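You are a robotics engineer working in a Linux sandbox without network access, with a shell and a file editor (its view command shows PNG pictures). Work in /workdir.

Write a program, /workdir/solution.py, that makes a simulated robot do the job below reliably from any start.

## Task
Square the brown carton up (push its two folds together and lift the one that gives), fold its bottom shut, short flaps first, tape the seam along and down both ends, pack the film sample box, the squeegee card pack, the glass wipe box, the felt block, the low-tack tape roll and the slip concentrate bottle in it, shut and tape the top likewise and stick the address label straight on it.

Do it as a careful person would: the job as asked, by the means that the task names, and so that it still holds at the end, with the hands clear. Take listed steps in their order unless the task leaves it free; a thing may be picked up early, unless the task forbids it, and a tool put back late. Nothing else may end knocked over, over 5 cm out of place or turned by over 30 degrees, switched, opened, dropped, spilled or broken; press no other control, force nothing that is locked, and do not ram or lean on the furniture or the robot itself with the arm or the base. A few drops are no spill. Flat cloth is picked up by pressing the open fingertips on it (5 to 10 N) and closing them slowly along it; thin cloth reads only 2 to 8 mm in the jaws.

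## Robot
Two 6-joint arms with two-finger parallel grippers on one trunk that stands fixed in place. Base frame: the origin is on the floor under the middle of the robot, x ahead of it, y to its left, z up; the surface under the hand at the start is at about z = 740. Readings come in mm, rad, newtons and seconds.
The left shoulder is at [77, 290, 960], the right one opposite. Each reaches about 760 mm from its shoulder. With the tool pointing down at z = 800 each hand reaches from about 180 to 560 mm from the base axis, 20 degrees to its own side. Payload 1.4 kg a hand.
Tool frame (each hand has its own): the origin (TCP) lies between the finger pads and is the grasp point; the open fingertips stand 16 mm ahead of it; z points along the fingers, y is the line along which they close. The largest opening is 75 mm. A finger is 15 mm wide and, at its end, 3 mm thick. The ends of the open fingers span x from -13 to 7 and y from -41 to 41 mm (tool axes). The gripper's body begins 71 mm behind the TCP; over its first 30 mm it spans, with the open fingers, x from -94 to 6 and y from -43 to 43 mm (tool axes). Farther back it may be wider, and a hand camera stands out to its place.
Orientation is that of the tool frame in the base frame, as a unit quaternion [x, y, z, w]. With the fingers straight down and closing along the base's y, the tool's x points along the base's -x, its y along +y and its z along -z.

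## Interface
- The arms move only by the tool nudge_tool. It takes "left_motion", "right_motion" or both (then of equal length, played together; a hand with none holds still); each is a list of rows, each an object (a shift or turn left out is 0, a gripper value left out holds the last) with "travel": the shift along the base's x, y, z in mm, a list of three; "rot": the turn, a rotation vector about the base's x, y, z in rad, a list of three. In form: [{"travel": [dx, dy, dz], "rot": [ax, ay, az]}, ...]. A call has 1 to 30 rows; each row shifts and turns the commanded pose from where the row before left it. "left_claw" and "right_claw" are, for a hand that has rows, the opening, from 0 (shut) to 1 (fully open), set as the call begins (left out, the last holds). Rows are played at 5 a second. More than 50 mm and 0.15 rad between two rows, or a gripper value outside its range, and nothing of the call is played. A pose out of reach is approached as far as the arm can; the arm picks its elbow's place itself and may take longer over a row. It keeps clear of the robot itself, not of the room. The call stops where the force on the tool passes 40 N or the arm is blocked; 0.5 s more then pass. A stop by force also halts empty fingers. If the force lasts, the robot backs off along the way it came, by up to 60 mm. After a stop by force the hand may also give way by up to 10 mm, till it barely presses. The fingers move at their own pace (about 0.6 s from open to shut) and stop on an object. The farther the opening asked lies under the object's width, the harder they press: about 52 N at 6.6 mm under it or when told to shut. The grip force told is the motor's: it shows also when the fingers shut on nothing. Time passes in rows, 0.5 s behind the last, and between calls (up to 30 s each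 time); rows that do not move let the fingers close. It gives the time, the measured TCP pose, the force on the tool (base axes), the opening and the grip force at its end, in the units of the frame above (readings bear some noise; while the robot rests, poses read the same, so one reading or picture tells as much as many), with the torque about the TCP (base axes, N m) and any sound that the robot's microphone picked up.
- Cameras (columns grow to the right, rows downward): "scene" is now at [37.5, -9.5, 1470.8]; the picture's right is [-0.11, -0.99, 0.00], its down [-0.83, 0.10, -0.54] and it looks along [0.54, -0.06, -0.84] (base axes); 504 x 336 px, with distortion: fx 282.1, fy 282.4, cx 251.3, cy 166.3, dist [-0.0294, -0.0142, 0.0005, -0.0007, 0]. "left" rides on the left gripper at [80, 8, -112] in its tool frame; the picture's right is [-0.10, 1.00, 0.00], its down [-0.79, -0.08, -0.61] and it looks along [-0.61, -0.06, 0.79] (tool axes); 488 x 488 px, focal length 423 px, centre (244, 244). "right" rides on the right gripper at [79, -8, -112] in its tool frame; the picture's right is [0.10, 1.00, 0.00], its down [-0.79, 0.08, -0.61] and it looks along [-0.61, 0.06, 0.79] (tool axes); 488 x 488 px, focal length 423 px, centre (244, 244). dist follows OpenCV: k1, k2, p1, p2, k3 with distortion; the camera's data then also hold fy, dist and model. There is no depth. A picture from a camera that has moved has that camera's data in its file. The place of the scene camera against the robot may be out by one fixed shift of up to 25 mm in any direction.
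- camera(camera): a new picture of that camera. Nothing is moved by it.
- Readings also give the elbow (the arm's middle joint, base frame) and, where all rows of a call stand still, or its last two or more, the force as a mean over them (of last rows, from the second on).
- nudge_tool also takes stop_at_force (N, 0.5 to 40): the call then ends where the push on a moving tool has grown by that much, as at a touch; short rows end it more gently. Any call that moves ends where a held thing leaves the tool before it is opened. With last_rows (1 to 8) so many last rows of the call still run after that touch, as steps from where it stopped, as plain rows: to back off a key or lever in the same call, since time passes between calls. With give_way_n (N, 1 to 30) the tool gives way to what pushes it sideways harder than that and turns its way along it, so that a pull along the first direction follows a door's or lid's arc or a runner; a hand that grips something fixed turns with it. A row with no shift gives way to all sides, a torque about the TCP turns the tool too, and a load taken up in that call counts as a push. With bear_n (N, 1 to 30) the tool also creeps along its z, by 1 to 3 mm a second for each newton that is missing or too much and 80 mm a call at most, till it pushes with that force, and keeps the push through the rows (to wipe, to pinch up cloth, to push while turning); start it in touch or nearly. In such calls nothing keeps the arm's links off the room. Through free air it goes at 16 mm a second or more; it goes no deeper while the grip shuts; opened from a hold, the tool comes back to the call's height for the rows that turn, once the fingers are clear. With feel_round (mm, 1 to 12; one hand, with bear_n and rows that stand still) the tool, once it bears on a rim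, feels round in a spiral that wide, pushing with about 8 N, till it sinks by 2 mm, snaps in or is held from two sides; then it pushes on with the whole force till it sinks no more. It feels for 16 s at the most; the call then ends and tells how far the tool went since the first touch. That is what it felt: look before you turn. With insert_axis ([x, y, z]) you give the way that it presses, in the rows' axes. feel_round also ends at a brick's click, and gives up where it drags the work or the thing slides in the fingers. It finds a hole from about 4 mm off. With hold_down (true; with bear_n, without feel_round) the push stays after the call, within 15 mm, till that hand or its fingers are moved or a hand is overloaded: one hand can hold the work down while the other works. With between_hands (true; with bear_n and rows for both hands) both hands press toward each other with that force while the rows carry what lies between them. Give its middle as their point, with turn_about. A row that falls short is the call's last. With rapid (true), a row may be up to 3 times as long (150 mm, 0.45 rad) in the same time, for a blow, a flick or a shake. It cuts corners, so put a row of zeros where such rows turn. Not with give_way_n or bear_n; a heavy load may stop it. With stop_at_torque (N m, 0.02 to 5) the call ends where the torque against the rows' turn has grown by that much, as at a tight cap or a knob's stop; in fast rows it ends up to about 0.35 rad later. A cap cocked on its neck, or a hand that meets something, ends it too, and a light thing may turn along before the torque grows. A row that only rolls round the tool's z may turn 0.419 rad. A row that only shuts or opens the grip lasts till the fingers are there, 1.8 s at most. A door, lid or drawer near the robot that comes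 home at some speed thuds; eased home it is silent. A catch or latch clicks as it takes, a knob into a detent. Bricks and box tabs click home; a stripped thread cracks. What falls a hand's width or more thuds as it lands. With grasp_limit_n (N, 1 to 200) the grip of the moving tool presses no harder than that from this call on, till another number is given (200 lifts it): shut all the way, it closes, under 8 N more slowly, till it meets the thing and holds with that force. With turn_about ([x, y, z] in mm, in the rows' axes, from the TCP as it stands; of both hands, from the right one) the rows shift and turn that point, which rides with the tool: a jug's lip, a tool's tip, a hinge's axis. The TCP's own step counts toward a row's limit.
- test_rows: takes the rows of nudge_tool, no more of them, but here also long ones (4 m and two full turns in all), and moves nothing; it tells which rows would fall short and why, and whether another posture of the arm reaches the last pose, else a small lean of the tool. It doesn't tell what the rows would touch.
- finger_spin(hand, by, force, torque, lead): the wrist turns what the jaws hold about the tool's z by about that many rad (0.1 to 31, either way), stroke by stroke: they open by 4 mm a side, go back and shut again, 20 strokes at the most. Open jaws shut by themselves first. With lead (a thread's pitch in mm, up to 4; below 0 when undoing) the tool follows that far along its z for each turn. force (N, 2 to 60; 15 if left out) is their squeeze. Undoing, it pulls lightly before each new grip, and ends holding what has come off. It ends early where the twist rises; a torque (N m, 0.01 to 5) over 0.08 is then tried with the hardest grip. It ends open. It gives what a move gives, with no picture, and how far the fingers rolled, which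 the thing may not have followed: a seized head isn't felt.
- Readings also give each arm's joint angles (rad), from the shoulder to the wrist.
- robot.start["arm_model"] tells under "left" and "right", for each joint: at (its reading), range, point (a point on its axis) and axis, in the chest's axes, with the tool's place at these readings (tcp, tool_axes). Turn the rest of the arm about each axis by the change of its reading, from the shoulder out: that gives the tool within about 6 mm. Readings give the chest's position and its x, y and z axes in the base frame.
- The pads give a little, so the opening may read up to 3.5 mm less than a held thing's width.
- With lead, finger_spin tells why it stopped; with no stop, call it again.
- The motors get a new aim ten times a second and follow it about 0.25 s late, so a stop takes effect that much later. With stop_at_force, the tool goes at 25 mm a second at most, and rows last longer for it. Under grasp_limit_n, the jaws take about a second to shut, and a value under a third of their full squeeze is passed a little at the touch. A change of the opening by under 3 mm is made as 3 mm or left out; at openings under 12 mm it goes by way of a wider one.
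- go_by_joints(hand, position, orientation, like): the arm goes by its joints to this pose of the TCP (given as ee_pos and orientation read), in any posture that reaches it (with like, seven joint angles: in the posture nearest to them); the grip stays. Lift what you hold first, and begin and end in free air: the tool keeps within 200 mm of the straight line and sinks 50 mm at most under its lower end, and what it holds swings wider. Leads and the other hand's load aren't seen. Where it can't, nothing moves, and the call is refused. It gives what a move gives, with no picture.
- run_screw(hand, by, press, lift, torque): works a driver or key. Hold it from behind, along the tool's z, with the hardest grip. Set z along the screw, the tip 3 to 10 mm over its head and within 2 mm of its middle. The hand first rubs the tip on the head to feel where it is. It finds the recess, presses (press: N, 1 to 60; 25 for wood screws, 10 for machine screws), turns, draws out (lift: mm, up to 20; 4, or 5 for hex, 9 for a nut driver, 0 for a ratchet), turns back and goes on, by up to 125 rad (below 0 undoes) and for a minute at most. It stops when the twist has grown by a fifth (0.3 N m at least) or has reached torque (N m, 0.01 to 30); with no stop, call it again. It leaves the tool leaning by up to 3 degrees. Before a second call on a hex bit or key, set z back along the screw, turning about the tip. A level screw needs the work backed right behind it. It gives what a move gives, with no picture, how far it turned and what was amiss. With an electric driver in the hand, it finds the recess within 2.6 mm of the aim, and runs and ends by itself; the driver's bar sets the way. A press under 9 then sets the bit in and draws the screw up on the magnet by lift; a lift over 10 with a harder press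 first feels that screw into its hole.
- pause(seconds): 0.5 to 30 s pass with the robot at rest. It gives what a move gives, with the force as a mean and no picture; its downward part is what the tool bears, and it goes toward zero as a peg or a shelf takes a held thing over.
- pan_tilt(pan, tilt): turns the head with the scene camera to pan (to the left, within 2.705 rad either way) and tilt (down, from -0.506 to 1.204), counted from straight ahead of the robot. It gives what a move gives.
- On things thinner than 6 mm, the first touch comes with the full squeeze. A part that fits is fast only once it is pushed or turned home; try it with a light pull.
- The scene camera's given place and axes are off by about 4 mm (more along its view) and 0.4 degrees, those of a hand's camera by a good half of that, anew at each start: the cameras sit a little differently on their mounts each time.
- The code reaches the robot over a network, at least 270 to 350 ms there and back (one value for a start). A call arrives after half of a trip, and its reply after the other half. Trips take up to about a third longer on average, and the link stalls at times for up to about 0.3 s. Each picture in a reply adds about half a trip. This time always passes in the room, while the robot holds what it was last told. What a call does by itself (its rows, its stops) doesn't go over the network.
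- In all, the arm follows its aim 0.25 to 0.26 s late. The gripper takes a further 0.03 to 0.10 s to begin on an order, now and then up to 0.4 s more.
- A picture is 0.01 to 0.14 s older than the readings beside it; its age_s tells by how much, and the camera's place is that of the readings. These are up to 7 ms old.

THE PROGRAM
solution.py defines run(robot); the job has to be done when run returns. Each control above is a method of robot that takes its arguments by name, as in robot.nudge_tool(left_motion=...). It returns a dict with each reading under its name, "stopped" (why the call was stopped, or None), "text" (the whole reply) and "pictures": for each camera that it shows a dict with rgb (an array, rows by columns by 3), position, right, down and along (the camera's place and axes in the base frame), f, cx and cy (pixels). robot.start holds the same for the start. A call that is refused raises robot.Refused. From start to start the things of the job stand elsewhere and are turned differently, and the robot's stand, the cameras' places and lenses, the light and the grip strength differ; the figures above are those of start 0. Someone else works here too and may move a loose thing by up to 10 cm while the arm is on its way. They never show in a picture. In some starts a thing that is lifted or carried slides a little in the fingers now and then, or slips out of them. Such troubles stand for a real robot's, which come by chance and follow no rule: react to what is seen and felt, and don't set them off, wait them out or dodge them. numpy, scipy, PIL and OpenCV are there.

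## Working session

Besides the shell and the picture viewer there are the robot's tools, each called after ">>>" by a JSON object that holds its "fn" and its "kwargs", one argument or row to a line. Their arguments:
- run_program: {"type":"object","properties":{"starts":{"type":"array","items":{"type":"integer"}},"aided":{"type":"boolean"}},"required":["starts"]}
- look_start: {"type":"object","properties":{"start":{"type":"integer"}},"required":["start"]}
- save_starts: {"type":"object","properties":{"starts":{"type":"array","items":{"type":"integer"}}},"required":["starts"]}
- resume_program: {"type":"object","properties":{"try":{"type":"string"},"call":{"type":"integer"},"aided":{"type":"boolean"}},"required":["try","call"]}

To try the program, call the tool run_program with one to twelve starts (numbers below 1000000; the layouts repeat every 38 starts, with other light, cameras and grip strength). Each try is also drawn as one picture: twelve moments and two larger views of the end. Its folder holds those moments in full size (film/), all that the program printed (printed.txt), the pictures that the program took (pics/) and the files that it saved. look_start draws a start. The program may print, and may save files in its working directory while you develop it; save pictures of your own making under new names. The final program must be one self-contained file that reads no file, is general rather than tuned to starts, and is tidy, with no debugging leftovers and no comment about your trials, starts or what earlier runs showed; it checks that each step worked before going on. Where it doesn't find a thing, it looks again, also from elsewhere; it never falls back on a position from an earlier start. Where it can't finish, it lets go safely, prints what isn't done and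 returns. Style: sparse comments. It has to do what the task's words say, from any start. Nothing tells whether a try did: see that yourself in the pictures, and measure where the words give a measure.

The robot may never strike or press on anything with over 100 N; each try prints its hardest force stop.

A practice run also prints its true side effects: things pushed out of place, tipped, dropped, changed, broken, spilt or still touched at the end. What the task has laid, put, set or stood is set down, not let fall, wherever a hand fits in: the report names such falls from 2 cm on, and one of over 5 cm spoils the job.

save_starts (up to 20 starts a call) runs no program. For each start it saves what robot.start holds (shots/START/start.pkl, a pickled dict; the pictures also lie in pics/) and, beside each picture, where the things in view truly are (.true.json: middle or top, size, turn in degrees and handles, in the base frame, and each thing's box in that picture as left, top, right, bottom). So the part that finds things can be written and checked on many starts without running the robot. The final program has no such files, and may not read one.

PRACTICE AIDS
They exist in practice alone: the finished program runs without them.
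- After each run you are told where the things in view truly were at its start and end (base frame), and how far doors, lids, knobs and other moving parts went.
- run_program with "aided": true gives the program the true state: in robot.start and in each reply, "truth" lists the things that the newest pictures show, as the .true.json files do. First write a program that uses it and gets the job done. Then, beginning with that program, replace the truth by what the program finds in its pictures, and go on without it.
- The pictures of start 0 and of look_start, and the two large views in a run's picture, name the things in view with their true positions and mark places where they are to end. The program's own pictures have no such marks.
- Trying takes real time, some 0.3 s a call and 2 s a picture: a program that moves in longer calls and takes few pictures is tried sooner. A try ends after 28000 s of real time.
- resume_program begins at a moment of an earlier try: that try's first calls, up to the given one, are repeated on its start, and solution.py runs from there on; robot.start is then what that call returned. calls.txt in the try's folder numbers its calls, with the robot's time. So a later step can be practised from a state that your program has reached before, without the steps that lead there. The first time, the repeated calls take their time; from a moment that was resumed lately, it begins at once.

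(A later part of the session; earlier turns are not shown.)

```bash
cd /workdir && cat src/pack.py src/label.py; for f in h4 i2 k1 l1 l2 m2; do echo "# $f"; cat exp/$f.py; echo; done
```

```text
# ---------------------------------------------------------------- packing

class Good:
    """A thing to pack. Its pose is the middle of its underside, x along its long side."""

    def __init__(self, name, size, hue, printed, slot, grip):
        self.name, self.size, self.hue, self.printed = name, vec(*size), hue, printed
        self.slot, self.grip = vec(*slot), grip
        self.is_round = size[0] == size[1]
        self.pose = None

    def solid(self, P=None):
        half = self.size / 2
        return block(self.pose if P is None else P, (-half[0], -half[1], 0), (half[0], half[1], self.size[2]))

    def shape(self, P):
        radius, height = self.size[0] / 2, self.size[2]
        if not self.is_round:
            return [cuboid(*self.solid(P))]
        return [drum(P, radius, 0, height)] if height < 2 * radius else [drum(P, radius, 0, 50), drum(P, 10.5, 50, height)]


def all_goods():
    """In packing order. The slot is on the carton's floor; the grip is lean, place along and height of the fingertips."""
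    return [Good('glass wipe box', (70, 48, 28), (180, 16, 0.25), True, (70, 23, 0), (35, -8, 8)),
            Good('low-tack tape roll', (52, 52, 19), (50, 7, 0.35), False, (72, -31, 0), (35, -5, 7)),
            Good('squeegee card pack', (88, 54, 18), (22, 6, 0.4), True, (-18, 20, 0), (8, 30, 6)),
            Good('film sample box', (140, 36, 36), (219, 12, 0.33), True, (-30, -29, 0), (0, 34, 21)),
            Good('felt block', (70, 36, 24), (33, 5, 0.25), False, (-2, -28, 36), (0, 4, 8)),
            Good('slip concentrate bottle', (34, 34, 71), (95, 20, 0.25), True, (0, 19, 18), (0, 0, 24))]


def grip_on(lean, along, height):
    return pointed((along, 0, height), leaning(0, rad(lean), math.pi))


class Packing:
    def place_good(self, good, P):
        good.pose = P
        self.bot.solids[good.name] = [good.solid()]

    def grips(self, h, good, kinds):
        """Ways to take a good from the table: score, its frame for that grip, and the grip."""
        b = self.bot
        outward = heading_of(good.pose[:3, 3] - (60, SIGN[h] * 300, 0)) - heading_of(good.pose[:3, 0])
        for turn in outward + np.radians([0, 25, -25, 50, -50, 80, -80]) if good.is_round else (0, math.pi):
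            P = good.pose @ pose(R=rot(EZ, turn))
            for kind in kinds:
                T, wide = P @ grip_on(*kind), min(good.size[1] + 22, 75)
                score = b.merit(h, [T, self.hover(T), shifted(T, 40 * EZ)], 14, skip=['arm', 'table', good.name], opening=wide)
                yield score - 0.1 * kind[0] - 0.05 * abs(kind[1]) - abs(wrap(turn - outward)), h, P, kind

    def hover(self, T):
        return shifted(T, 8 * EZ - 62 * T[:3, 2])

    def take(self, good, h, P, kind):
        """Grasp and lift a good; False if it has been moved meanwhile or is not in the fingers."""
        b, arm = self.bot, self.bot.arm[h]
        grip = grip_on(*kind)
        self.alone(h, self.hover(P @ grip), claw={h: min(good.size[1] + 22, 75)})
        b.settle(h, within=2)
        before = good.pose
        self.find_good(good, h)
        if norm(good.pose[:3, 3] - before[:3, 3]) > 15:
            return False
        P = good.pose @ inv(before) @ P
        b.move(**{h: shifted(P @ grip, (good.size[2] + 8 - kind[2]) * EZ)}, speed=80)
        b.settle(h, within=2, tries=2)
        b.move(**{h: P @ grip}, speed=50)
        b.settle(h, within=2.5, tries=1)
        b.move(claw={h: 0}, rest=4, grasp_limit_n=25)
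        self.note('gripped w%.1f' % b.width(h)) #DEV
        if abs(b.width(h) - good.size[1] + 1.5) > 5:
            b.move(claw={h: 75}, rest=2)
            b.move(**{h: self.hover(P @ grip)})
            return False
        del b.solids[good.name]
        arm.load = (0.6, np.zeros(3))
        arm.holds = beads([good.solid(inv(grip))], 18)
        return not b.move(**{h: shifted(P @ grip, 40 * EZ)}, speed=90)

    def let_go(self, h, good, P):
        b, arm = self.bot, self.bot.arm[h]
        arm.load, arm.holds = (0.0, np.zeros(3)), np.zeros((0, 4))
        b.move(claw={h: good.size[1] + 8}, rest=2, grasp_limit_n=200)
        self.place_good(good, P)

    def free_spots(self, good):
        """Places on the table, out of the carton's way, where the left hand can take a good for packing."""
        others = [s for name, group in self.bot.solids.items() if name != good.name for s in group]
        for reach, bearing, turn in itertools.product(range(300, 500, 30), range(-15, 50, 8), (0, 30, -30)):
            spot = vec(60, 300, TABLE) + reach * rot(EZ, rad(bearing)) @ EX
            P = pose(spot, rot(EZ, rad(bearing + turn)))
            points = beads([good.solid(P)], 18)[:, :3]
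            room = min(distances(points, others).min() - 35, self.on_table(points), self.off_work(points), 25)
            if room > 0:
                yield room - 0.05 * abs(turn), P

    def any_grip(self, good):
        length, _, height = good.size
        kinds = itertools.product((0, 20, 32, 42), [0] if length < 80 else [0, -0.25 * length], [max(7, height / 3)])
        return max(self.grips('left', good, list(kinds)), key=lambda o: o[0])

    def lane(self, good):
        """Places on the table along which a good can slide to where the left hand reaches down."""
        start = good.pose[:3, 3]
        grid = start + 20.0 * np.stack(np.meshgrid(np.arange(-20, 6), np.arange(-15, 30), [0], indexing='ij'), -1)[:, :, 0]
        body = beads([good.solid()], 30)[:, :3] - start
        others = [s for name, group in self.bot.solids.items() if name != good.name for s in group]
        room = distances(grid[:, :, None] + body, others).min(-1) - 18
        reach = [np.linalg.norm(grid[..., :2] - (60, SIGN[h] * 300), axis=-1) for h in SIDES]
        toll = 1 + np.clip(20 - room, 0, 40) ** 2 / 60 + 30 * (np.minimum(*reach) > 725)
        value = np.where((reach[0] < 465) & (room > 20) & (grid[..., 0] > 340), 0.0, 1e4)
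        steps = np.hypot(*np.mgrid[-1:2, -1:2])
        for _ in range(70):
            value = np.minimum(value, ndimage.grey_erosion(value, structure=-steps, mode='nearest') + toll)
        cell, cells = np.array((20, 15)), []
        value = np.pad(value, 1, constant_values=1e5)
        while value[cell[0] + 1, cell[1] + 1] > 0 and len(cells) < 40:
            cell = cell + np.unravel_index(np.argmin(value[cell[0]:cell[0] + 3, cell[1]:cell[1] + 3] + steps), (3, 3)) - 1
            cells.append(grid[tuple(cell)])
        return np.array(cells)

    def drag(self, good):
        """Draw a good that is hard to reach nearer, with a fingertip on its top."""
        b = self.bot
        lane = self.lane(good)
        if not len(lane):
            raise Trouble('found no way to take the ' + good.name)

        def top():
            onward = unit(lane[min(2, len(lane) - 1)] - good.pose[:3, 3])
            return good.pose[:3, 3] + (good.size[2] + 3) * EZ - onward * (19 if good.is_round else 0.2 * good.size[1])

        def options():
            for h, lean, roll, veer in itertools.product(SIDES, (35, 48, 60), (180, 120, -120), (0, 20, -20)):
                def touch(spot):
                    return pointed(spot, leaning(heading_of(spot - (60, SIGN[h] * 300, 0)) + rad(veer), rad(lean), rad(roll)))
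                if b.merit(h, [touch(top()), shifted(touch(top()), 35 * EZ)], skip=['arm', good.name], opening=0) > 2:
                    path = (touch(top() + spot - good.pose[:3, 3]) for spot in lane)
                    path = list(itertools.takewhile(lambda T: b.merit(h, [T], skip=['arm', good.name], opening=0) > 0, path))
                    yield len(path) + 4 * (h == 'left') - 0.01 * (lean + abs(veer)) if path else -1, h, touch(top()), path
        h, T, path = self.choose(options(), 'reach the ' + good.name)
        self.alone(h, shifted(T, 35 * EZ), claw={h: 0})
        before = good.pose[:3, 3]
        self.find_good(good, h)
        off = good.pose[:3, 3] - before
        if norm(off) > 15:
            return
        b.move(**{h: shifted(T, off + 12 * EZ)}, speed=60)
        b.settle(h)
        b.move(**{h: shifted(T, off)}, speed=30)
        b.move(press={h: -4.5 * EZ}, least=3)
        b.move(**{h: [shifted(U, off) for U in path]}, speed=50)
        b.move(press={h: np.zeros(3)}, least=2)
        b.move(**{h: shifted(b.aim(h), 35 * EZ)}, speed=80)
        self.place_good(good, shifted(good.pose, path[-1][:3, 3] - T[:3, 3]))
        self.find_good(good, h)

    def shift_good(self, good):
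        """Set a good down on a free spot, lying well for packing."""
        b = self.bot
        score, _, P, kind = self.any_grip(good)
        if score < -6:
            return self.drag(good)
        grip = grip_on(*kind)

        def spots():
            for room, Q in sorted(self.free_spots(good), key=lambda o: -o[0])[:40]:
                poses = [Q @ grip, self.hover(Q @ grip), Q @ grip_on(*good.grip), self.hover(Q @ grip_on(*good.grip))]
                yield min(room, b.merit('left', poses, skip=['arm', 'table', good.name], opening=75)), Q
        Q, = self.choose(spots(), 'put the %s down' % good.name)
        if self.take(good, 'left', P, kind):
            b.travel(left=shifted(Q @ grip, 40 * EZ))
            b.move(left=shifted(Q @ grip, 12 * EZ), speed=80)
            b.settle('left', within=2, tries=1)
            b.move(left=Q @ grip, speed=30)
            self.let_go('left', good, Q)
            b.move(left=self.hover(Q @ grip), speed=100)

    def floor(self):
        """Frame on the carton's floor, x along it and away from the left shoulder."""
        B = self.box.pose
        x = B[:3, 0] * np.sign(B[:3, 0] @ (B[:3, 3] - (60, 300, 0)))
        return pose(apply(B, (0, 0, -RIM['left'])), np.column_stack([x, np.cross(EZ, x), EZ]))

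    def way_in(self, good, K):
        """Tool poses from above the flaps down to the good's slot, each with the most room."""
        b = self.bot
        lean, along, height = good.grip
        spot = good.slot + (along, 0, height)
        cant = rot(EX, math.asin(np.sign(spot[1]) * max(0, abs(spot[1]) + good.size[1] / 2 - 42) / 80))
        path = [K @ pointed(spot + 3 * EZ, cant @ leaning(0, rad(lean), math.pi))]
        while apply(path[0], b.arm['left'].holds[:, :3])[:, 2].min() < TABLE + 205:
            def options():
                for dx, dy, tilt in itertools.product((0, -4, 4, -9, 9), (0, -0.25 * spot[1] * (len(path) > 2)), (0, -3, 3, 7)):
                    if len(path) > 1 or not tilt:
                        T = K @ pointed(spot + (dx, dy, 22), cant @ leaning(0, rad(lean + tilt), math.pi))
                        score = b.merit('left', [T], 18, skip=['arm', *[g.name for g in self.goods]], opening=good.size[1] + 8)
                        yield score - 0.05 * (abs(dx) + abs(tilt)), vec(dx, dy, 22), tilt, T
            score, step, tilt, T = max(options(), key=lambda o: o[0])
            spot, lean = spot + step, lean + tilt
            path.insert(0, T)
        return path

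    def pack(self, good):
        b = self.bot
        for _ in range(6):
            score, h, P, kind = max(self.grips('left', good, [good.grip]), key=lambda o: o[0])
            if score < -3:
                self.shift_good(good)
            elif self.take(good, h, P, kind):
                break
        self.survey()
        K = self.floor()
        path = self.way_in(good, K)
        b.travel(left=path[0])
        b.move(left=path[1:3], speed=60)
        b.settle('left', within=2)
        b.move(left=path[3:-2], speed=45)
        b.settle('left', within=2.5, tries=1)
        b.move(left=path[-2:], speed=30)
        self.note('in') #DEV
        self.let_go('left', good, K @ pose(good.slot))
        b.move(left=path[-2::-1], speed=80)
        self.survey()

    def on_table(self, points):
        return min((points[:, :2] - np.maximum(self.bounds[0], (200, -900))).min(), (self.bounds[1] - points[:, :2]).min()) - 10

    def off_work(self, points):
        return np.linalg.norm(points[:, :2] - (420, 0), axis=1).min() - 215


# ---------------------------------------------------------------- labelling

LABEL, LABEL_LEVEL, BITE = vec(114, 76), TABLE + 75.5, 15.0


def label_grip(pitch, roll):
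    """The tool in the label's frame (x from its free end to its rear), fingers above and below it."""
    return pointed((BITE - LABEL[0] / 2, 0, 0), leaning(0, rad(90 - pitch), rad(roll)))


class Labelling:
    def label_lies(self, L):
        self.label = L
        self.bot.solids['feeder'] = [block(L, (-33, -60, -75), (85, 60, 0))]

    def label_spots(self):
        S = self.seam('top')
        return [S @ pose((0, side * 29, 0), rot(EZ, turn)) for side in (1, -1) for turn in (0, math.pi)]

    def take_label(self):
        b = self.bot

        def options():
            for pitch, roll, goal in itertools.product((10, 20, 30), (90, -90), self.label_spots()):
                T, laid = self.label @ label_grip(pitch, roll), shifted(goal @ label_grip(35, roll), 3 * EZ)
                score = min(b.merit('right', [T, T @ pose((0, 0, -45)), shifted(T, 50 * EZ)], skip=['arm', 'fingers'], opening=24),
                            b.merit('right', [laid, laid @ pose((0, 0, -40)), shifted(laid, 50 * EZ)], skip=['arm', 'fingers'], opening=0) + 10)
                yield score - 0.2 * pitch, pitch, roll, goal
        pitch, roll, goal = self.choose(options(), 'take the label', -8)
        grip = label_grip(pitch, roll)
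        self.alone('right', self.label @ grip @ pose((0, 0, -45)), claw={'right': 24})
        b.settle('right')
        self.find_label()
        T = self.label @ grip
        b.move(right=shifted(T, -22 * self.label[:3, 0]), speed=50)
        b.settle('right')
        b.move(right=T, speed=40)
        self.shot('at') #DEV
        b.move(claw={'right': 0}, rest=4)
        self.shot('shut') #DEV
        for back, up in ((3, 12), (12, 30), (30, 50), (60, 60)):
            b.move(right=shifted(T, up * EZ - back * self.label[:3, 0]), speed=25)
            self.shot('pull') #DEV
        return roll, goal

    def stick_label(self, roll, goal):
        b, along = self.bot, goal[:3, 0]

        def lowered(height):
            return shifted(goal @ label_grip(32, roll), (height + 3) * EZ + 0.56 * height ** 2 / (LABEL[0] - BITE) * along)
        self.alone('right', lowered(75))
        b.settle('right')
        b.move(right=[lowered(z) for z in (52, 35, 20, 8, 3)], speed=25, rest=3)
        b.move(right=lowered(6), claw={'right': 12}, rest=4)
        b.move(right=shifted(lowered(6), -32 * along), speed=20)
        b.move(right=shifted(lowered(6), 45 * EZ - 45 * along), speed=80)

    def dab_label(self, L):
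        b = self.bot

        def options():
            for h, veer, lean, roll in itertools.product(SIDES, (0, 180), (10, 25, 40), (180, 0)):
                R = leaning(rad(veer), rad(lean), rad(roll))
                poses = [L @ pointed((x, 0, z), R) for x in (-50, 50) for z in (0, 35)]
                yield b.merit(h, poses, skip=['arm', 'fingers'], opening=38) - 0.1 * lean, h, veer, lean, R
        h, _, _, R = self.choose(options(), 'press the label on')
        self.alone(h, L @ pointed((50, 0, 35), R), claw={h: 38})
        for x in np.linspace(50, -50, 8):
            b.move(**{h: L @ pointed((x, 0, 12), R)}, press={h: np.zeros(3)}, speed=60, least=2)
            b.move(**{h: L @ pointed((x, 0, 0), R)}, press={h: -7 * EZ}, least=3, rest=1)
            b.move(**{h: L @ pointed((x, 0, 12), R)}, press={h: np.zeros(3)}, least=2)
        b.move(**{h: L @ pointed((-50, 0, 45), R)})
# h4
def run(robot):
    j=DevJob(robot,15); b=j.bot
    b.move(left=shifted(b.aim('left'),(0,40,10)),right=shifted(b.aim('right'),(-20,-60,-5)))
    b.move(left=shifted(b.aim('left'),(0,0,100)))
    j.stand_up('bottom',[(0.05*abs(x-445)+0.3*abs(a-138),pose((x,-70,866),rot(EZ,rad(a))@np.column_stack([-EX,EY,-EZ]))) for x in (445,425) for a in (138,130,120)])
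    j.ck('stood')
    for w in SHORT: j.press_flap(w,'bottom',105)
    for w in SHORT: j.break_crease(w,'bottom',36,22,dwell=6)
    j.ck('short')
    for w in LONG: j.press_flap(w,'bottom',90,dwell=3)
    j.ck('long')
    j.turn_gun(); j.grip_gun(WORK_GRIP); j.ck('gun')
    j.tape('bottom')

# i2
def run(robot):
    j=DevJob(robot,15); b=j.bot
    goals=[(0.1*math.hypot(x-390,y-40)+0.3*abs(a-140),pose((x,y,740+54),rot(EZ,rad(a+f)))) for x,y in ((390,40),(410,20),(430,0),(420,50)) for a in (140,130,120) for f in (0,180)]
    j.stand_up('top',goals); j.ck('upright')

# k1
def run(robot):
    j=DevJob(robot,15); b=j.bot
    b.travel(right=j.aside('right'))
    for g in j.goods:
        print(g.name)
        j.pack(g); j.goods_line(); j.ck(g.name)

# l1
def run(robot):
    j=DevJob(robot,15); b=j.bot
    near,far=sorted(SHORT,key=lambda w:-j.box.crease(w,'top')[1,3])
    for w in (far,near): j.press_flap(w,'top',dwell=2)
    j.break_crease(far,'top',30,22,dwell=6); j.ck('short'); j.goods_line()
    first,second=sorted(LONG,key=lambda w:j.box.crease(w,'top')[0,3])
    j.press_flap(first,'top',dwell=3,pinned=near); j.ck('first')
    j.press_flap(second,'top',dwell=3,pinned=first); j.ck('long')

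# l2
def run(robot):
    j=DevJob(robot,15); b=j.bot
    j.grip_gun(WORK_GRIP); j.ck('gun')
    j.tape('top'); j.survey(); j.ck('taped')
    j.grip_gun(FIRST_GRIP); j.lay_gun(pose((469, -396, 769), rot(EZ, rad(2))),FIRST_GRIP); j.survey(); j.ck('back')

# m2
def run(robot):
    j=DevJob(robot,15); b=j.bot; S=j.seam('top')
    T=max([(b.merit('left',[T],skip=['arm']),i,T) for i,up in enumerate([EZ,-EZ,EY,-EY]) for T in [look('left',vec(790,-40,810),vec(1,-0.1,-0.45),230,up)]])
    b.travel(left=T[2],claw={'left':75}); 
    if not j.fake: save_view(b,'left','poster')
    b.travel(left=j.aside('left'))
    j.stick_label(*b.memo['lab'] if 'lab' in b.memo else (90,j.label_spots()[0])); j.ck('stuck')
    T=max([(b.merit('left',[T],skip=['arm']),i,T) for i,up in enumerate([EX,-EX,EY,-EY]) for T in [look('left',apply(S,(0,0,0)),S[:3,:3]@(-0.6,0,-1),230,up)]])
    j.alone('left',T[2],claw={'left':75}); j.shot('end','left')
```

```bash
cd /workdir && cat src/see.py src/find.py; grep -n "^def \|^[A-Z_, ]* = " src/geom.py src/cam.py | cut -c1-150
```

```text
# ---------------------------------------------------------------- matching shapes to pictures

class Prism:
    """A convex solid: a counter-clockwise polygon drawn out along the z of its frame."""

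    def __init__(self, T, polygon, low, high):
        self.pose, self.polygon, self.levels = T, np.asarray(polygon, float), (low, high)

    def corners(self):
        return apply(self.pose, [(x, y, z) for z in self.levels for x, y in self.polygon])

    def planes(self):
        side = np.roll(self.polygon, -1, 0) - self.polygon
        normals = np.r_[np.c_[side[:, 1], -side[:, 0], 0 * side[:, 0]] / np.linalg.norm(side, axis=1)[:, None], [-EZ, EZ]] @ self.pose[:3, :3].T
        return normals, (normals * self.corners()[[*range(len(side)), 0, -1]]).sum(1)

    def edges(self):
        """Two corners and two faces for each edge."""
        n = len(self.polygon)
        return [edge for i in range(n) for edge in ((i, (i + 1) % n, i, n), (n + i, n + (i + 1) % n, i, n + 1), (i, n + i, (i - 1) % n, i))]


def cuboid(T, half):
    return Prism(T, half[:2] * np.array([(-1, -1), (1, -1), (1, 1), (-1, 1)]), -half[2], half[2])


def drum(T, radius, low, high):
    a = np.arange(20) * math.pi / 10
    return Prism(T, 1.008 * radius * np.c_[np.cos(a), np.sin(a)], low, high)


class Groove:
    """A dark line on a surface."""

    def __init__(self, T, a, b):
        self.ends = apply(T, [a, b])

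    def corners(self):
        return self.ends


def corners_of(prisms):
    return [p.corners() for p in prisms]


def cast(origin, rays, prisms):
    """For each ray how far along it the first solid is met, and the normal there."""
    best, normal = np.full(len(rays), np.inf), np.zeros((len(rays), 3))
    for prism in prisms:
        normals, offsets = prism.planes()
        rate = rays @ normals.T
        t = (offsets - normals @ origin) / np.where(abs(rate) < 1e-9, 1e-9, rate)
        enter = np.where(rate < 0, t, -np.inf)
        hit = (enter.max(1) < np.minimum(np.where(rate >= 0, t, np.inf).min(1), best)) & (enter.max(1) > 0)
        best[hit], normal[hit] = enter.max(1)[hit], normals[enter.argmax(1)[hit]]
    return best, normal


OUTLINE, INNER, GROOVE = range(3)


class Marks:
    """Points along the edges of a shape that a view should show, as blends of the shape's corners."""

    def __init__(self, view, parts, spacing=4.0):
        eye, corners, rows, start = view.pose[:3, 3], np.concatenate(corners_of(parts)), [], 0
        pixels, prisms = view.project(corners), [part for part in parts if isinstance(part, Prism)]
        for prism in prisms:
            normals, offsets = prism.planes()
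            front, own = normals @ eye > offsets, pixels[start:start + 2 * len(prism.polygon)]
            width = np.min([np.ptp(prism.polygon, axis=0).min(), np.ptp(prism.levels)]) * view.focal[0] / norm(corners[start] - eye)
            for a, b, f, g in prism.edges():
                if front[f] != front[g] or front[f] and normals[f] @ normals[g] < 0.7 and width > 4:
                    n = min(int(norm(own[a] - own[b]) / spacing + 0.7), 150)
                    rows += [(start + a, start + b, (i + 0.5) / n, 0, *own.mean(0)) for i in range(n)]
            start += len(own)
        for a in range(start, len(corners), 2):
            n = min(int(norm(pixels[a] - pixels[a + 1]) / spacing), 150)
            rows += [(a, a + 1, (i + 0.5) / n, 1, 0, 0) for i in range(n)]
        rows = np.array(rows).reshape(-1, 6)
        self.ends, self.share = rows[:, :2].astype(int), rows[:, 2:3]
        points = self.points(corners)
        here = view.project(points)
        along = view.project(points + 0.01 * (corners[self.ends[:, 1]] - corners[self.ends[:, 0]])) - here
        across = along[:, ::-1] * (1, -1) / (np.linalg.norm(along, axis=1)[:, None] + 1e-9)
        across *= np.where((across * (here - rows[:, 4:])).sum(1) < 0, -1, 1)[:, None]
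        depth = apply(inv(view.pose), points)[:, 2]
        seen = (cast(eye, points - eye, prisms)[0] > 1 - 2.5 / np.maximum(depth, 1)) & view.inside(here, -40) & (depth > 30)
        (near, facet), (far, beyond) = (cast(eye, view.rays(here + k * across), prisms) for k in (-2.0, 2.0))
        flush = ((facet * beyond).sum(1) > 0.97) & (abs(np.minimum(far, 1e4) - depth) < 0.025 * depth)
        self.kind = np.where(rows[:, 3] > 0, GROOVE, np.where(np.isinf(far), OUTLINE, INNER))
        keep = seen & (~flush | (self.kind == GROOVE))
        self.ends, self.share, self.kind, self.here, self.across = self.ends[keep], self.share[keep], self.kind[keep], here[keep], across[keep]

    def points(self, corners):
        return corners[self.ends[:, 0]] * (1 - self.share) + corners[self.ends[:, 1]] * self.share

    def offsets(self, pixels):
        return ((pixels - self.here) * self.across).sum(1)

    def read(self, view, own, reach):
        """Evidence for an edge at steps across each mark; own tells where the picture has the thing's colours."""
        step = max(0.5, reach / 30)
        self.steps = np.arange(-reach - 4, reach + 4.01, step)
        line = self.here[:, None] + self.steps[:, None] * self.across[:, None]
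        side = 1.2 * self.across[:, None, ::-1] * (1, -1)
        colour = sum(sample(view.balanced, line + k * side) for k in (-1, 0, 1)) / 3
        mine, k = sample(own.astype(np.float32), line), max(1, round(2.5 / step))
        within, without = np.roll(mine, k, 1), np.roll(mine, -k, 1)
        level = ndimage.maximum_filter1d(colour.max(-1), 2 * k + 1, 1) + 0.5
        slope = np.linalg.norm(ndimage.gaussian_filter1d(colour, max(0.7 / step, 0.7), 1, order=1), axis=-1) / step / level
        dip = ndimage.gaussian_filter1d(colour[..., 0], max(1.6 / step, 1), 1, order=2) / step ** 2 / level
        evidence = np.choose(self.kind[:, None], [slope * within * (1 - 0.8 * without) / 0.05, slope * np.maximum(within, without) / 0.035,
                                                  np.maximum(dip, 0) * np.minimum(np.roll(mine, 2 * k, 1), np.roll(mine, -2 * k, 1)) / 0.004])
        self.clear = ndimage.minimum_filter1d(sample(view.open, line) * view.inside(line, 1), 2 * k + 1, 1)
        peak = evidence / (ndimage.maximum_filter1d(evidence, 2 * k + 1, 1) + 1e-6)
        self.evidence = np.minimum(evidence, 1.0) ** 2 * peak ** 6 * self.clear * step

    def match(self, offsets, spread):
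        """Where across each mark the edge is likeliest to be, and how sure that is."""
        nearness = np.exp(-0.5 * ((self.steps - offsets[:, None]) / spread) ** 2)
        weights = self.evidence * nearness
        total = weights.sum(1)
        return weights @ self.steps / (total + 1e-9), total / (total + 0.25), (self.clear * nearness).sum(1) / nearness.sum(1).clip(1e-9)


def slopes(f, x, steps):
    here = f(x)
    return here, np.column_stack([(f(x + d) - here) / d.sum() for d in np.diag(steps)])


def fit(view, own, shape, guess, spread, blurs=(3.0, 1.5), start=None):
    """Adjust the numbers x till the edges of shape(x) lie on the picture's; gives x, the share of edges found, and x's covariance."""
    x, spread, share, normal = np.array(guess if start is None else start, float), np.asarray(spread, float), 0.0, None
    for blur in blurs:
        marks = Marks(view, shape(x))
        if len(marks.kind) < 8:
            return x, 0.0, np.diag(spread ** 2)
        marks.read(view, own, 3.5 * blur)
        offsets, J = slopes(lambda y: marks.offsets(view.project(marks.points(np.concatenate(corners_of(shape(y)))))), x, 1e-3 * spread)
        for width in blur * vec(1.3, 1.3, 1, 1, 0.8, 0.8, 0.7):
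            target, sure, clear = marks.match(offsets, width)
            weight = sure * np.where(marks.kind == INNER, 0.5, 1.0) / (0.5 + 0.4 * width) ** 2
            normal = (J.T * weight) @ J + np.diag(spread ** -2)
            change = np.linalg.solve(normal, (J.T * weight) @ (target - offsets) + (guess - x) / spread ** 2)
            x, offsets = x + change, offsets + J @ change
        outer = (marks.kind == OUTLINE) * clear
        share = float((np.minimum(sure / 0.75, 1) * outer).sum() / (outer.sum() + 3))
    return x, share, np.linalg.inv(normal)


def support(view, own, parts):
    """How many more of a shape's edges the picture shows than not."""
    marks = Marks(view, parts, 3.0)
    marks.read(view, own, 3)
    _, sure, clear = marks.match(np.zeros(len(marks.kind)), 1.3)
    return float(((sure - np.where(marks.kind == OUTLINE, 0.45, 0.25)) * clear).sum())


def cover(view, own, prisms):
    """How many more pixels of a shape's outline have its colours than not, and their share."""
    mask = view.paint(corners_of(prisms)) * view.open
    return float((mask * (2 * own - 1)).sum()), float((mask * own).sum() / (mask.sum() + 5))


def search(view, own, shape, guesses, reach):
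    """Slide each guess (x, y, ...) by up to reach mm to where its outline covers its colours best; the best come first."""
    gain, found = ((2 * own - 1) * view.open).astype(np.float32), []
    for guess in guesses:
        x = np.array(guess, float)
        for span in (reach, min(reach, 12.0)):
            clouds = corners_of(shape(x))
            middle = np.concatenate(clouds).mean(0)
            J = (view.project(middle + np.eye(3)[:2]) - view.project(middle)).T
            left, top, wide, high = cv2.boundingRect(view.paint(clouds).astype(np.uint8))
            if not wide:
                break
            k = int(min(span * abs(J).max(), 200)) + 1
            window = np.pad(gain, k)[top:top + high + 2 * k, left:left + wide + 2 * k]
            scores = cv2.matchTemplate(window, view.paint(clouds)[top:top + high, left:left + wide], cv2.TM_CCORR)
            scores -= 1e-3 * np.hypot(*np.mgrid[-k:k + 1, -k:k + 1])
            x[:2] = view.on_level(view.project(middle) + cv2.minMaxLoc(scores)[3] - k, middle[2])[:2] - middle[:2] + x[:2]
        found.append((cover(view, own, shape(x))[0], x))
    return [x for _, x in sorted(found, key=lambda a: -a[0])]


# ---------------------------------------------------------------- finding things

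def brown(view):
    return view.coloured(33, 7, 0.27)


def table_bounds(view):
    """Least and greatest x and y of the plain top in front of the robot."""
    x, y = np.arange(150, 1100, 4.0), np.arange(-800, 801, 4.0)
    pixels = view.project(np.stack(np.meshgrid(x, y, [TABLE], indexing='ij'), -1)[:, :, 0])
    strange = (sample(view.saturation, pixels) > 0.18) | (abs(np.log(sample(view.light, pixels))) > 0.55)
    seen = sample(view.open, pixels) * view.inside(pixels) + 1e-6
    rows = np.average(strange[:, abs(y) < 480], 1, seen[:, abs(y) < 480]) > 0.8
    near, far = x[rows & (x < 400)].max(initial=185), x[rows & (x > 600)].min(initial=1100)
    columns = np.average(strange[(x > near) & (x < far)], 0, seen[(x > near) & (x < far)]) > 0.88
    return np.array([(near, y[columns & (y < -350)].max(initial=-700)), (far, y[columns & (y > 350)].min(initial=700))])


def over_table(view, bounds, z=TABLE):
    spot = view.on_level(view.pixels(), z)[..., :2]
    return ((spot > bounds[0] + (6, 25)) & (spot < bounds[1] - 25)).all(-1) * view.open


def blobs(mask, least):
    """Pixels of the patches in a mask, the largest first."""
    count, labels, stats, _ = cv2.connectedComponentsWithStats((mask > 0.5).astype(np.uint8))
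    order = sorted(range(1, count), key=lambda k: -stats[k, 4])
    return [np.argwhere(labels == k)[:, ::-1] for k in order[:6] if stats[k, 4] >= least]


def oblong(points):
    """Middle, heading of the long side and size of the least rectangle round points on a level."""
    middle, (a, b), angle = cv2.minAreaRect(points[:, :2].astype(np.float32))
    return vec(*middle, rad(angle + 90 * (b > a))), vec(max(a, b), min(a, b))


def slot_contrast(view, B):
    slots = np.concatenate([np.linspace(*line.corners(), 20) for line in flat_carton(B)[-3:-1]])
    light = sample(view.light, view.project(slots[:, None] + np.arange(-14, 15, 2)[:, None] * B[:3, 0]))
    return float(np.median(1 - light.min(1) / np.median(light, 1)))


def spot_flat(view, free):
    """Place and heading of the flat carton, or None."""
    own = brown(view)
    solid = cv2.morphologyEx(cv2.morphologyEx(own * free, cv2.MORPH_CLOSE, np.ones((4, 4))), cv2.MORPH_OPEN, np.ones((15, 15)))
    for blob in blobs(solid, 3000):
        guess = oblong(view.on_level(blob, TABLE + 10))[0]

        def shape(x):
            return flat_carton(lying(*x).pose)
        best = search(view, own, shape, [guess + (0, 0, rad(a)) for a in (0, -6, 6, -14, 14, 90)], 40)[0]
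        best = max((best, best + (0, 0, math.pi)), key=lambda x: slot_contrast(view, lying(*x).pose))
        x, share, _ = fit(view, own, shape, best, (15, 15, 0.1), (4, 2))
        if cover(view, own, shape(x))[1] > 0.85:
            return x
    return None


def spot_poster(view, bounds):
    """Solids round the white sheet that leans at the back of the table."""
    beside = view.on_level(view.pixels(), TABLE)[..., 1]
    white = cv2.morphologyEx(view.white(), cv2.MORPH_CLOSE, np.ones((3, 3))) * (beside > bounds[0, 1]) * (beside < bounds[1, 1])
    for blob in blobs(cv2.morphologyEx(white, cv2.MORPH_OPEN, np.ones((2, 2))), 2500):
        spots = view.on_level(blob, TABLE)
        foot = spots[spots[:, 0] < np.percentile(spots[:, 0], 3) + 40]
        if foot[:, 0].min() > 450:
            def shape(x):
                return [cuboid(*block(level(*x[:3]) @ pose(R=rot(EY, x[3])), (0, -x[4] / 2, 0), (4, x[4] / 2, x[5])))]
            low, high = np.percentile(foot, (1, 99), axis=0)
            guess = (low[0], (low[1] + high[1]) / 2, 0, 0.2, high[1] - low[1], 320)
            x = fit(view, paper(view), shape, guess, (15, 15, 0.05, 0.15, 25, 60), (10, 6, 3, 1.5))[0]
            print('   poster', x.round(2).tolist()) #DEV
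            return [block(level(*x[:3]) @ pose(R=rot(EY, x[3])), (-4, -x[4] / 2 - 4, -20), (120, x[4] / 2 + 4, x[5] + 10))]
    return []


def gun_shape(G):
    return [drum(G @ pose(ROLL), 53.5, -24, 24), cuboid(*block(G, (-153, -30, -15), (-30, -8, 15)))]


def gun_colours(view):
    return np.maximum(view.coloured(2, 9, 0.42), view.coloured(24, 12, 0.55))


def spot_gun(view, free):
    own = gun_colours(view)
    for blob in blobs(own * free, 300)[:3]:
        middle = view.on_level(blob, GUN_LEVEL).mean(0)

        def shape(x):
            return gun_shape(level(*x, GUN_LEVEL))
        best = search(view, own, shape, [(*middle[:2], a) for a in np.radians(range(-180, 180, 10))], 50)[0]
        x, share, _ = fit(view, own, shape, best, (15, 15, 0.15))
        if cover(view, own, shape(x))[1] > 0.7:
            return level(*x, GUN_LEVEL)
    return None


def label_shape(L):
    return [cuboid(L, vec(*LABEL / 2, 0.1))]


def paper(view):
    return cv2.morphologyEx(view.white(), cv2.MORPH_CLOSE, np.ones((5, 5)))


def spot_label(view, free, z):
    """The label's frame with x away from the robot, or None."""
    own = paper(view) * free
    for blob in blobs(own, 250):
        guess, size = oblong(view.on_level(blob, z))
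        if abs(size - LABEL).max() < 22:
            guess[2] = wrap(guess[2], math.pi)
            return level(*fit(view, own, lambda x: label_shape(level(*x, z)), guess, (10, 10, 0.1), (2, 1.2))[0], z)
    return None


def zoom(view, point):
    """Pixels to the millimetre at a point."""
    return view.focal[0] / norm(view.pose[:3, 3] - point)


def good_colours(view, good, point):
    hue = view.coloured(*good.hue)
    own = np.maximum(hue, view.white()) if good.printed else hue
    return cv2.morphologyEx(own.astype(np.float32), cv2.MORPH_CLOSE, np.ones((int(3 + 4 * zoom(view, point)),) * 2))


def spot_good(view, good, free):
    """The pose on the table in which a good fits the picture, or None."""
    found = []
    for blob in blobs(view.coloured(*good.hue) * free, 12)[:3]:
        middle = view.on_level(blob, TABLE + good.size[2] / 2).mean(0)
        own, blur = good_colours(view, good, middle), max(1.2, 1.5 * zoom(view, middle))

        def shape(x):
            return good.shape(level(*x))
        for start in search(view, own, shape, [(*middle[:2], a) for a in np.radians([0] if good.is_round else range(0, 180, 12))], 30)[:2]:
            x, share, _ = fit(view, own, shape, start, (10, 10, 1e-3 if good.is_round else 0.2), (1.8 * blur, blur))
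            found.append((share + cover(view, own, shape(x))[1], level(*x)))
    score, P = max(found, key=lambda f: f[0], default=(0, None))
    view.score = score #DEV
    return P if score > 1.35 else None
src/geom.py:10:SIDES = ('left', 'right')
src/geom.py:11:SIGN = {'left': 1.0, 'right': -1.0}
src/geom.py:12:OTHER = {'left': 'right', 'right': 'left'}
src/geom.py:13:TABLE = 740.0
src/geom.py:14:EX, EY, EZ = np.eye(3)
src/geom.py:18:def vec(*a):
src/geom.py:22:def norm(v):
src/geom.py:26:def unit(v):
src/geom.py:30:def wrap(a, period=2 * math.pi):
src/geom.py:34:def heading_of(v):
src/geom.py:38:def rot(axis, angle):
src/geom.py:42:def rotvec(R):
src/geom.py:46:def pose(p=(0, 0, 0), R=np.eye(3)):
src/geom.py:47:    T = np.eye(4)
src/geom.py:52:def inv(T):
src/geom.py:56:def apply(T, p):
src/geom.py:60:def shifted(T, d):
src/geom.py:64:def turned(T, axis, angle, about=None):
src/geom.py:66:    R = rot(axis, angle)
src/geom.py:70:def blend(A, B, t):
src/geom.py:75:def facing(z, x):
src/geom.py:84:UPPER, FORE, FORE_BEND, WRIST, TOOL = 264.0, 252.2, 0.2402, 73.9, vec(44.0, 0.0, 166.4)
src/geom.py:85:LOW = vec(-2.583, -1.535, 0.035, -1.535, 0.035, -2.059)
src/geom.py:86:HIGH = vec(3.019, 2.059, 3.054, 1.535, 3.106, 2.059)
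src/geom.py:89:def arm_points(side, q):
src/geom.py:103:    R = rot(yaw_axis, s * (q[4] - math.pi / 2)) @ np.column_stack([-yaw_axis, t, along(a)]) @ rot(EZ, -s * q[5])
src/geom.py:107:def solve_arm(side, T):
src/geom.py:110:    R = T[:3, :3]
src/cam.py:5:def sample(image, pixels):
src/cam.py:11:def ramp(x, zero, one):
```

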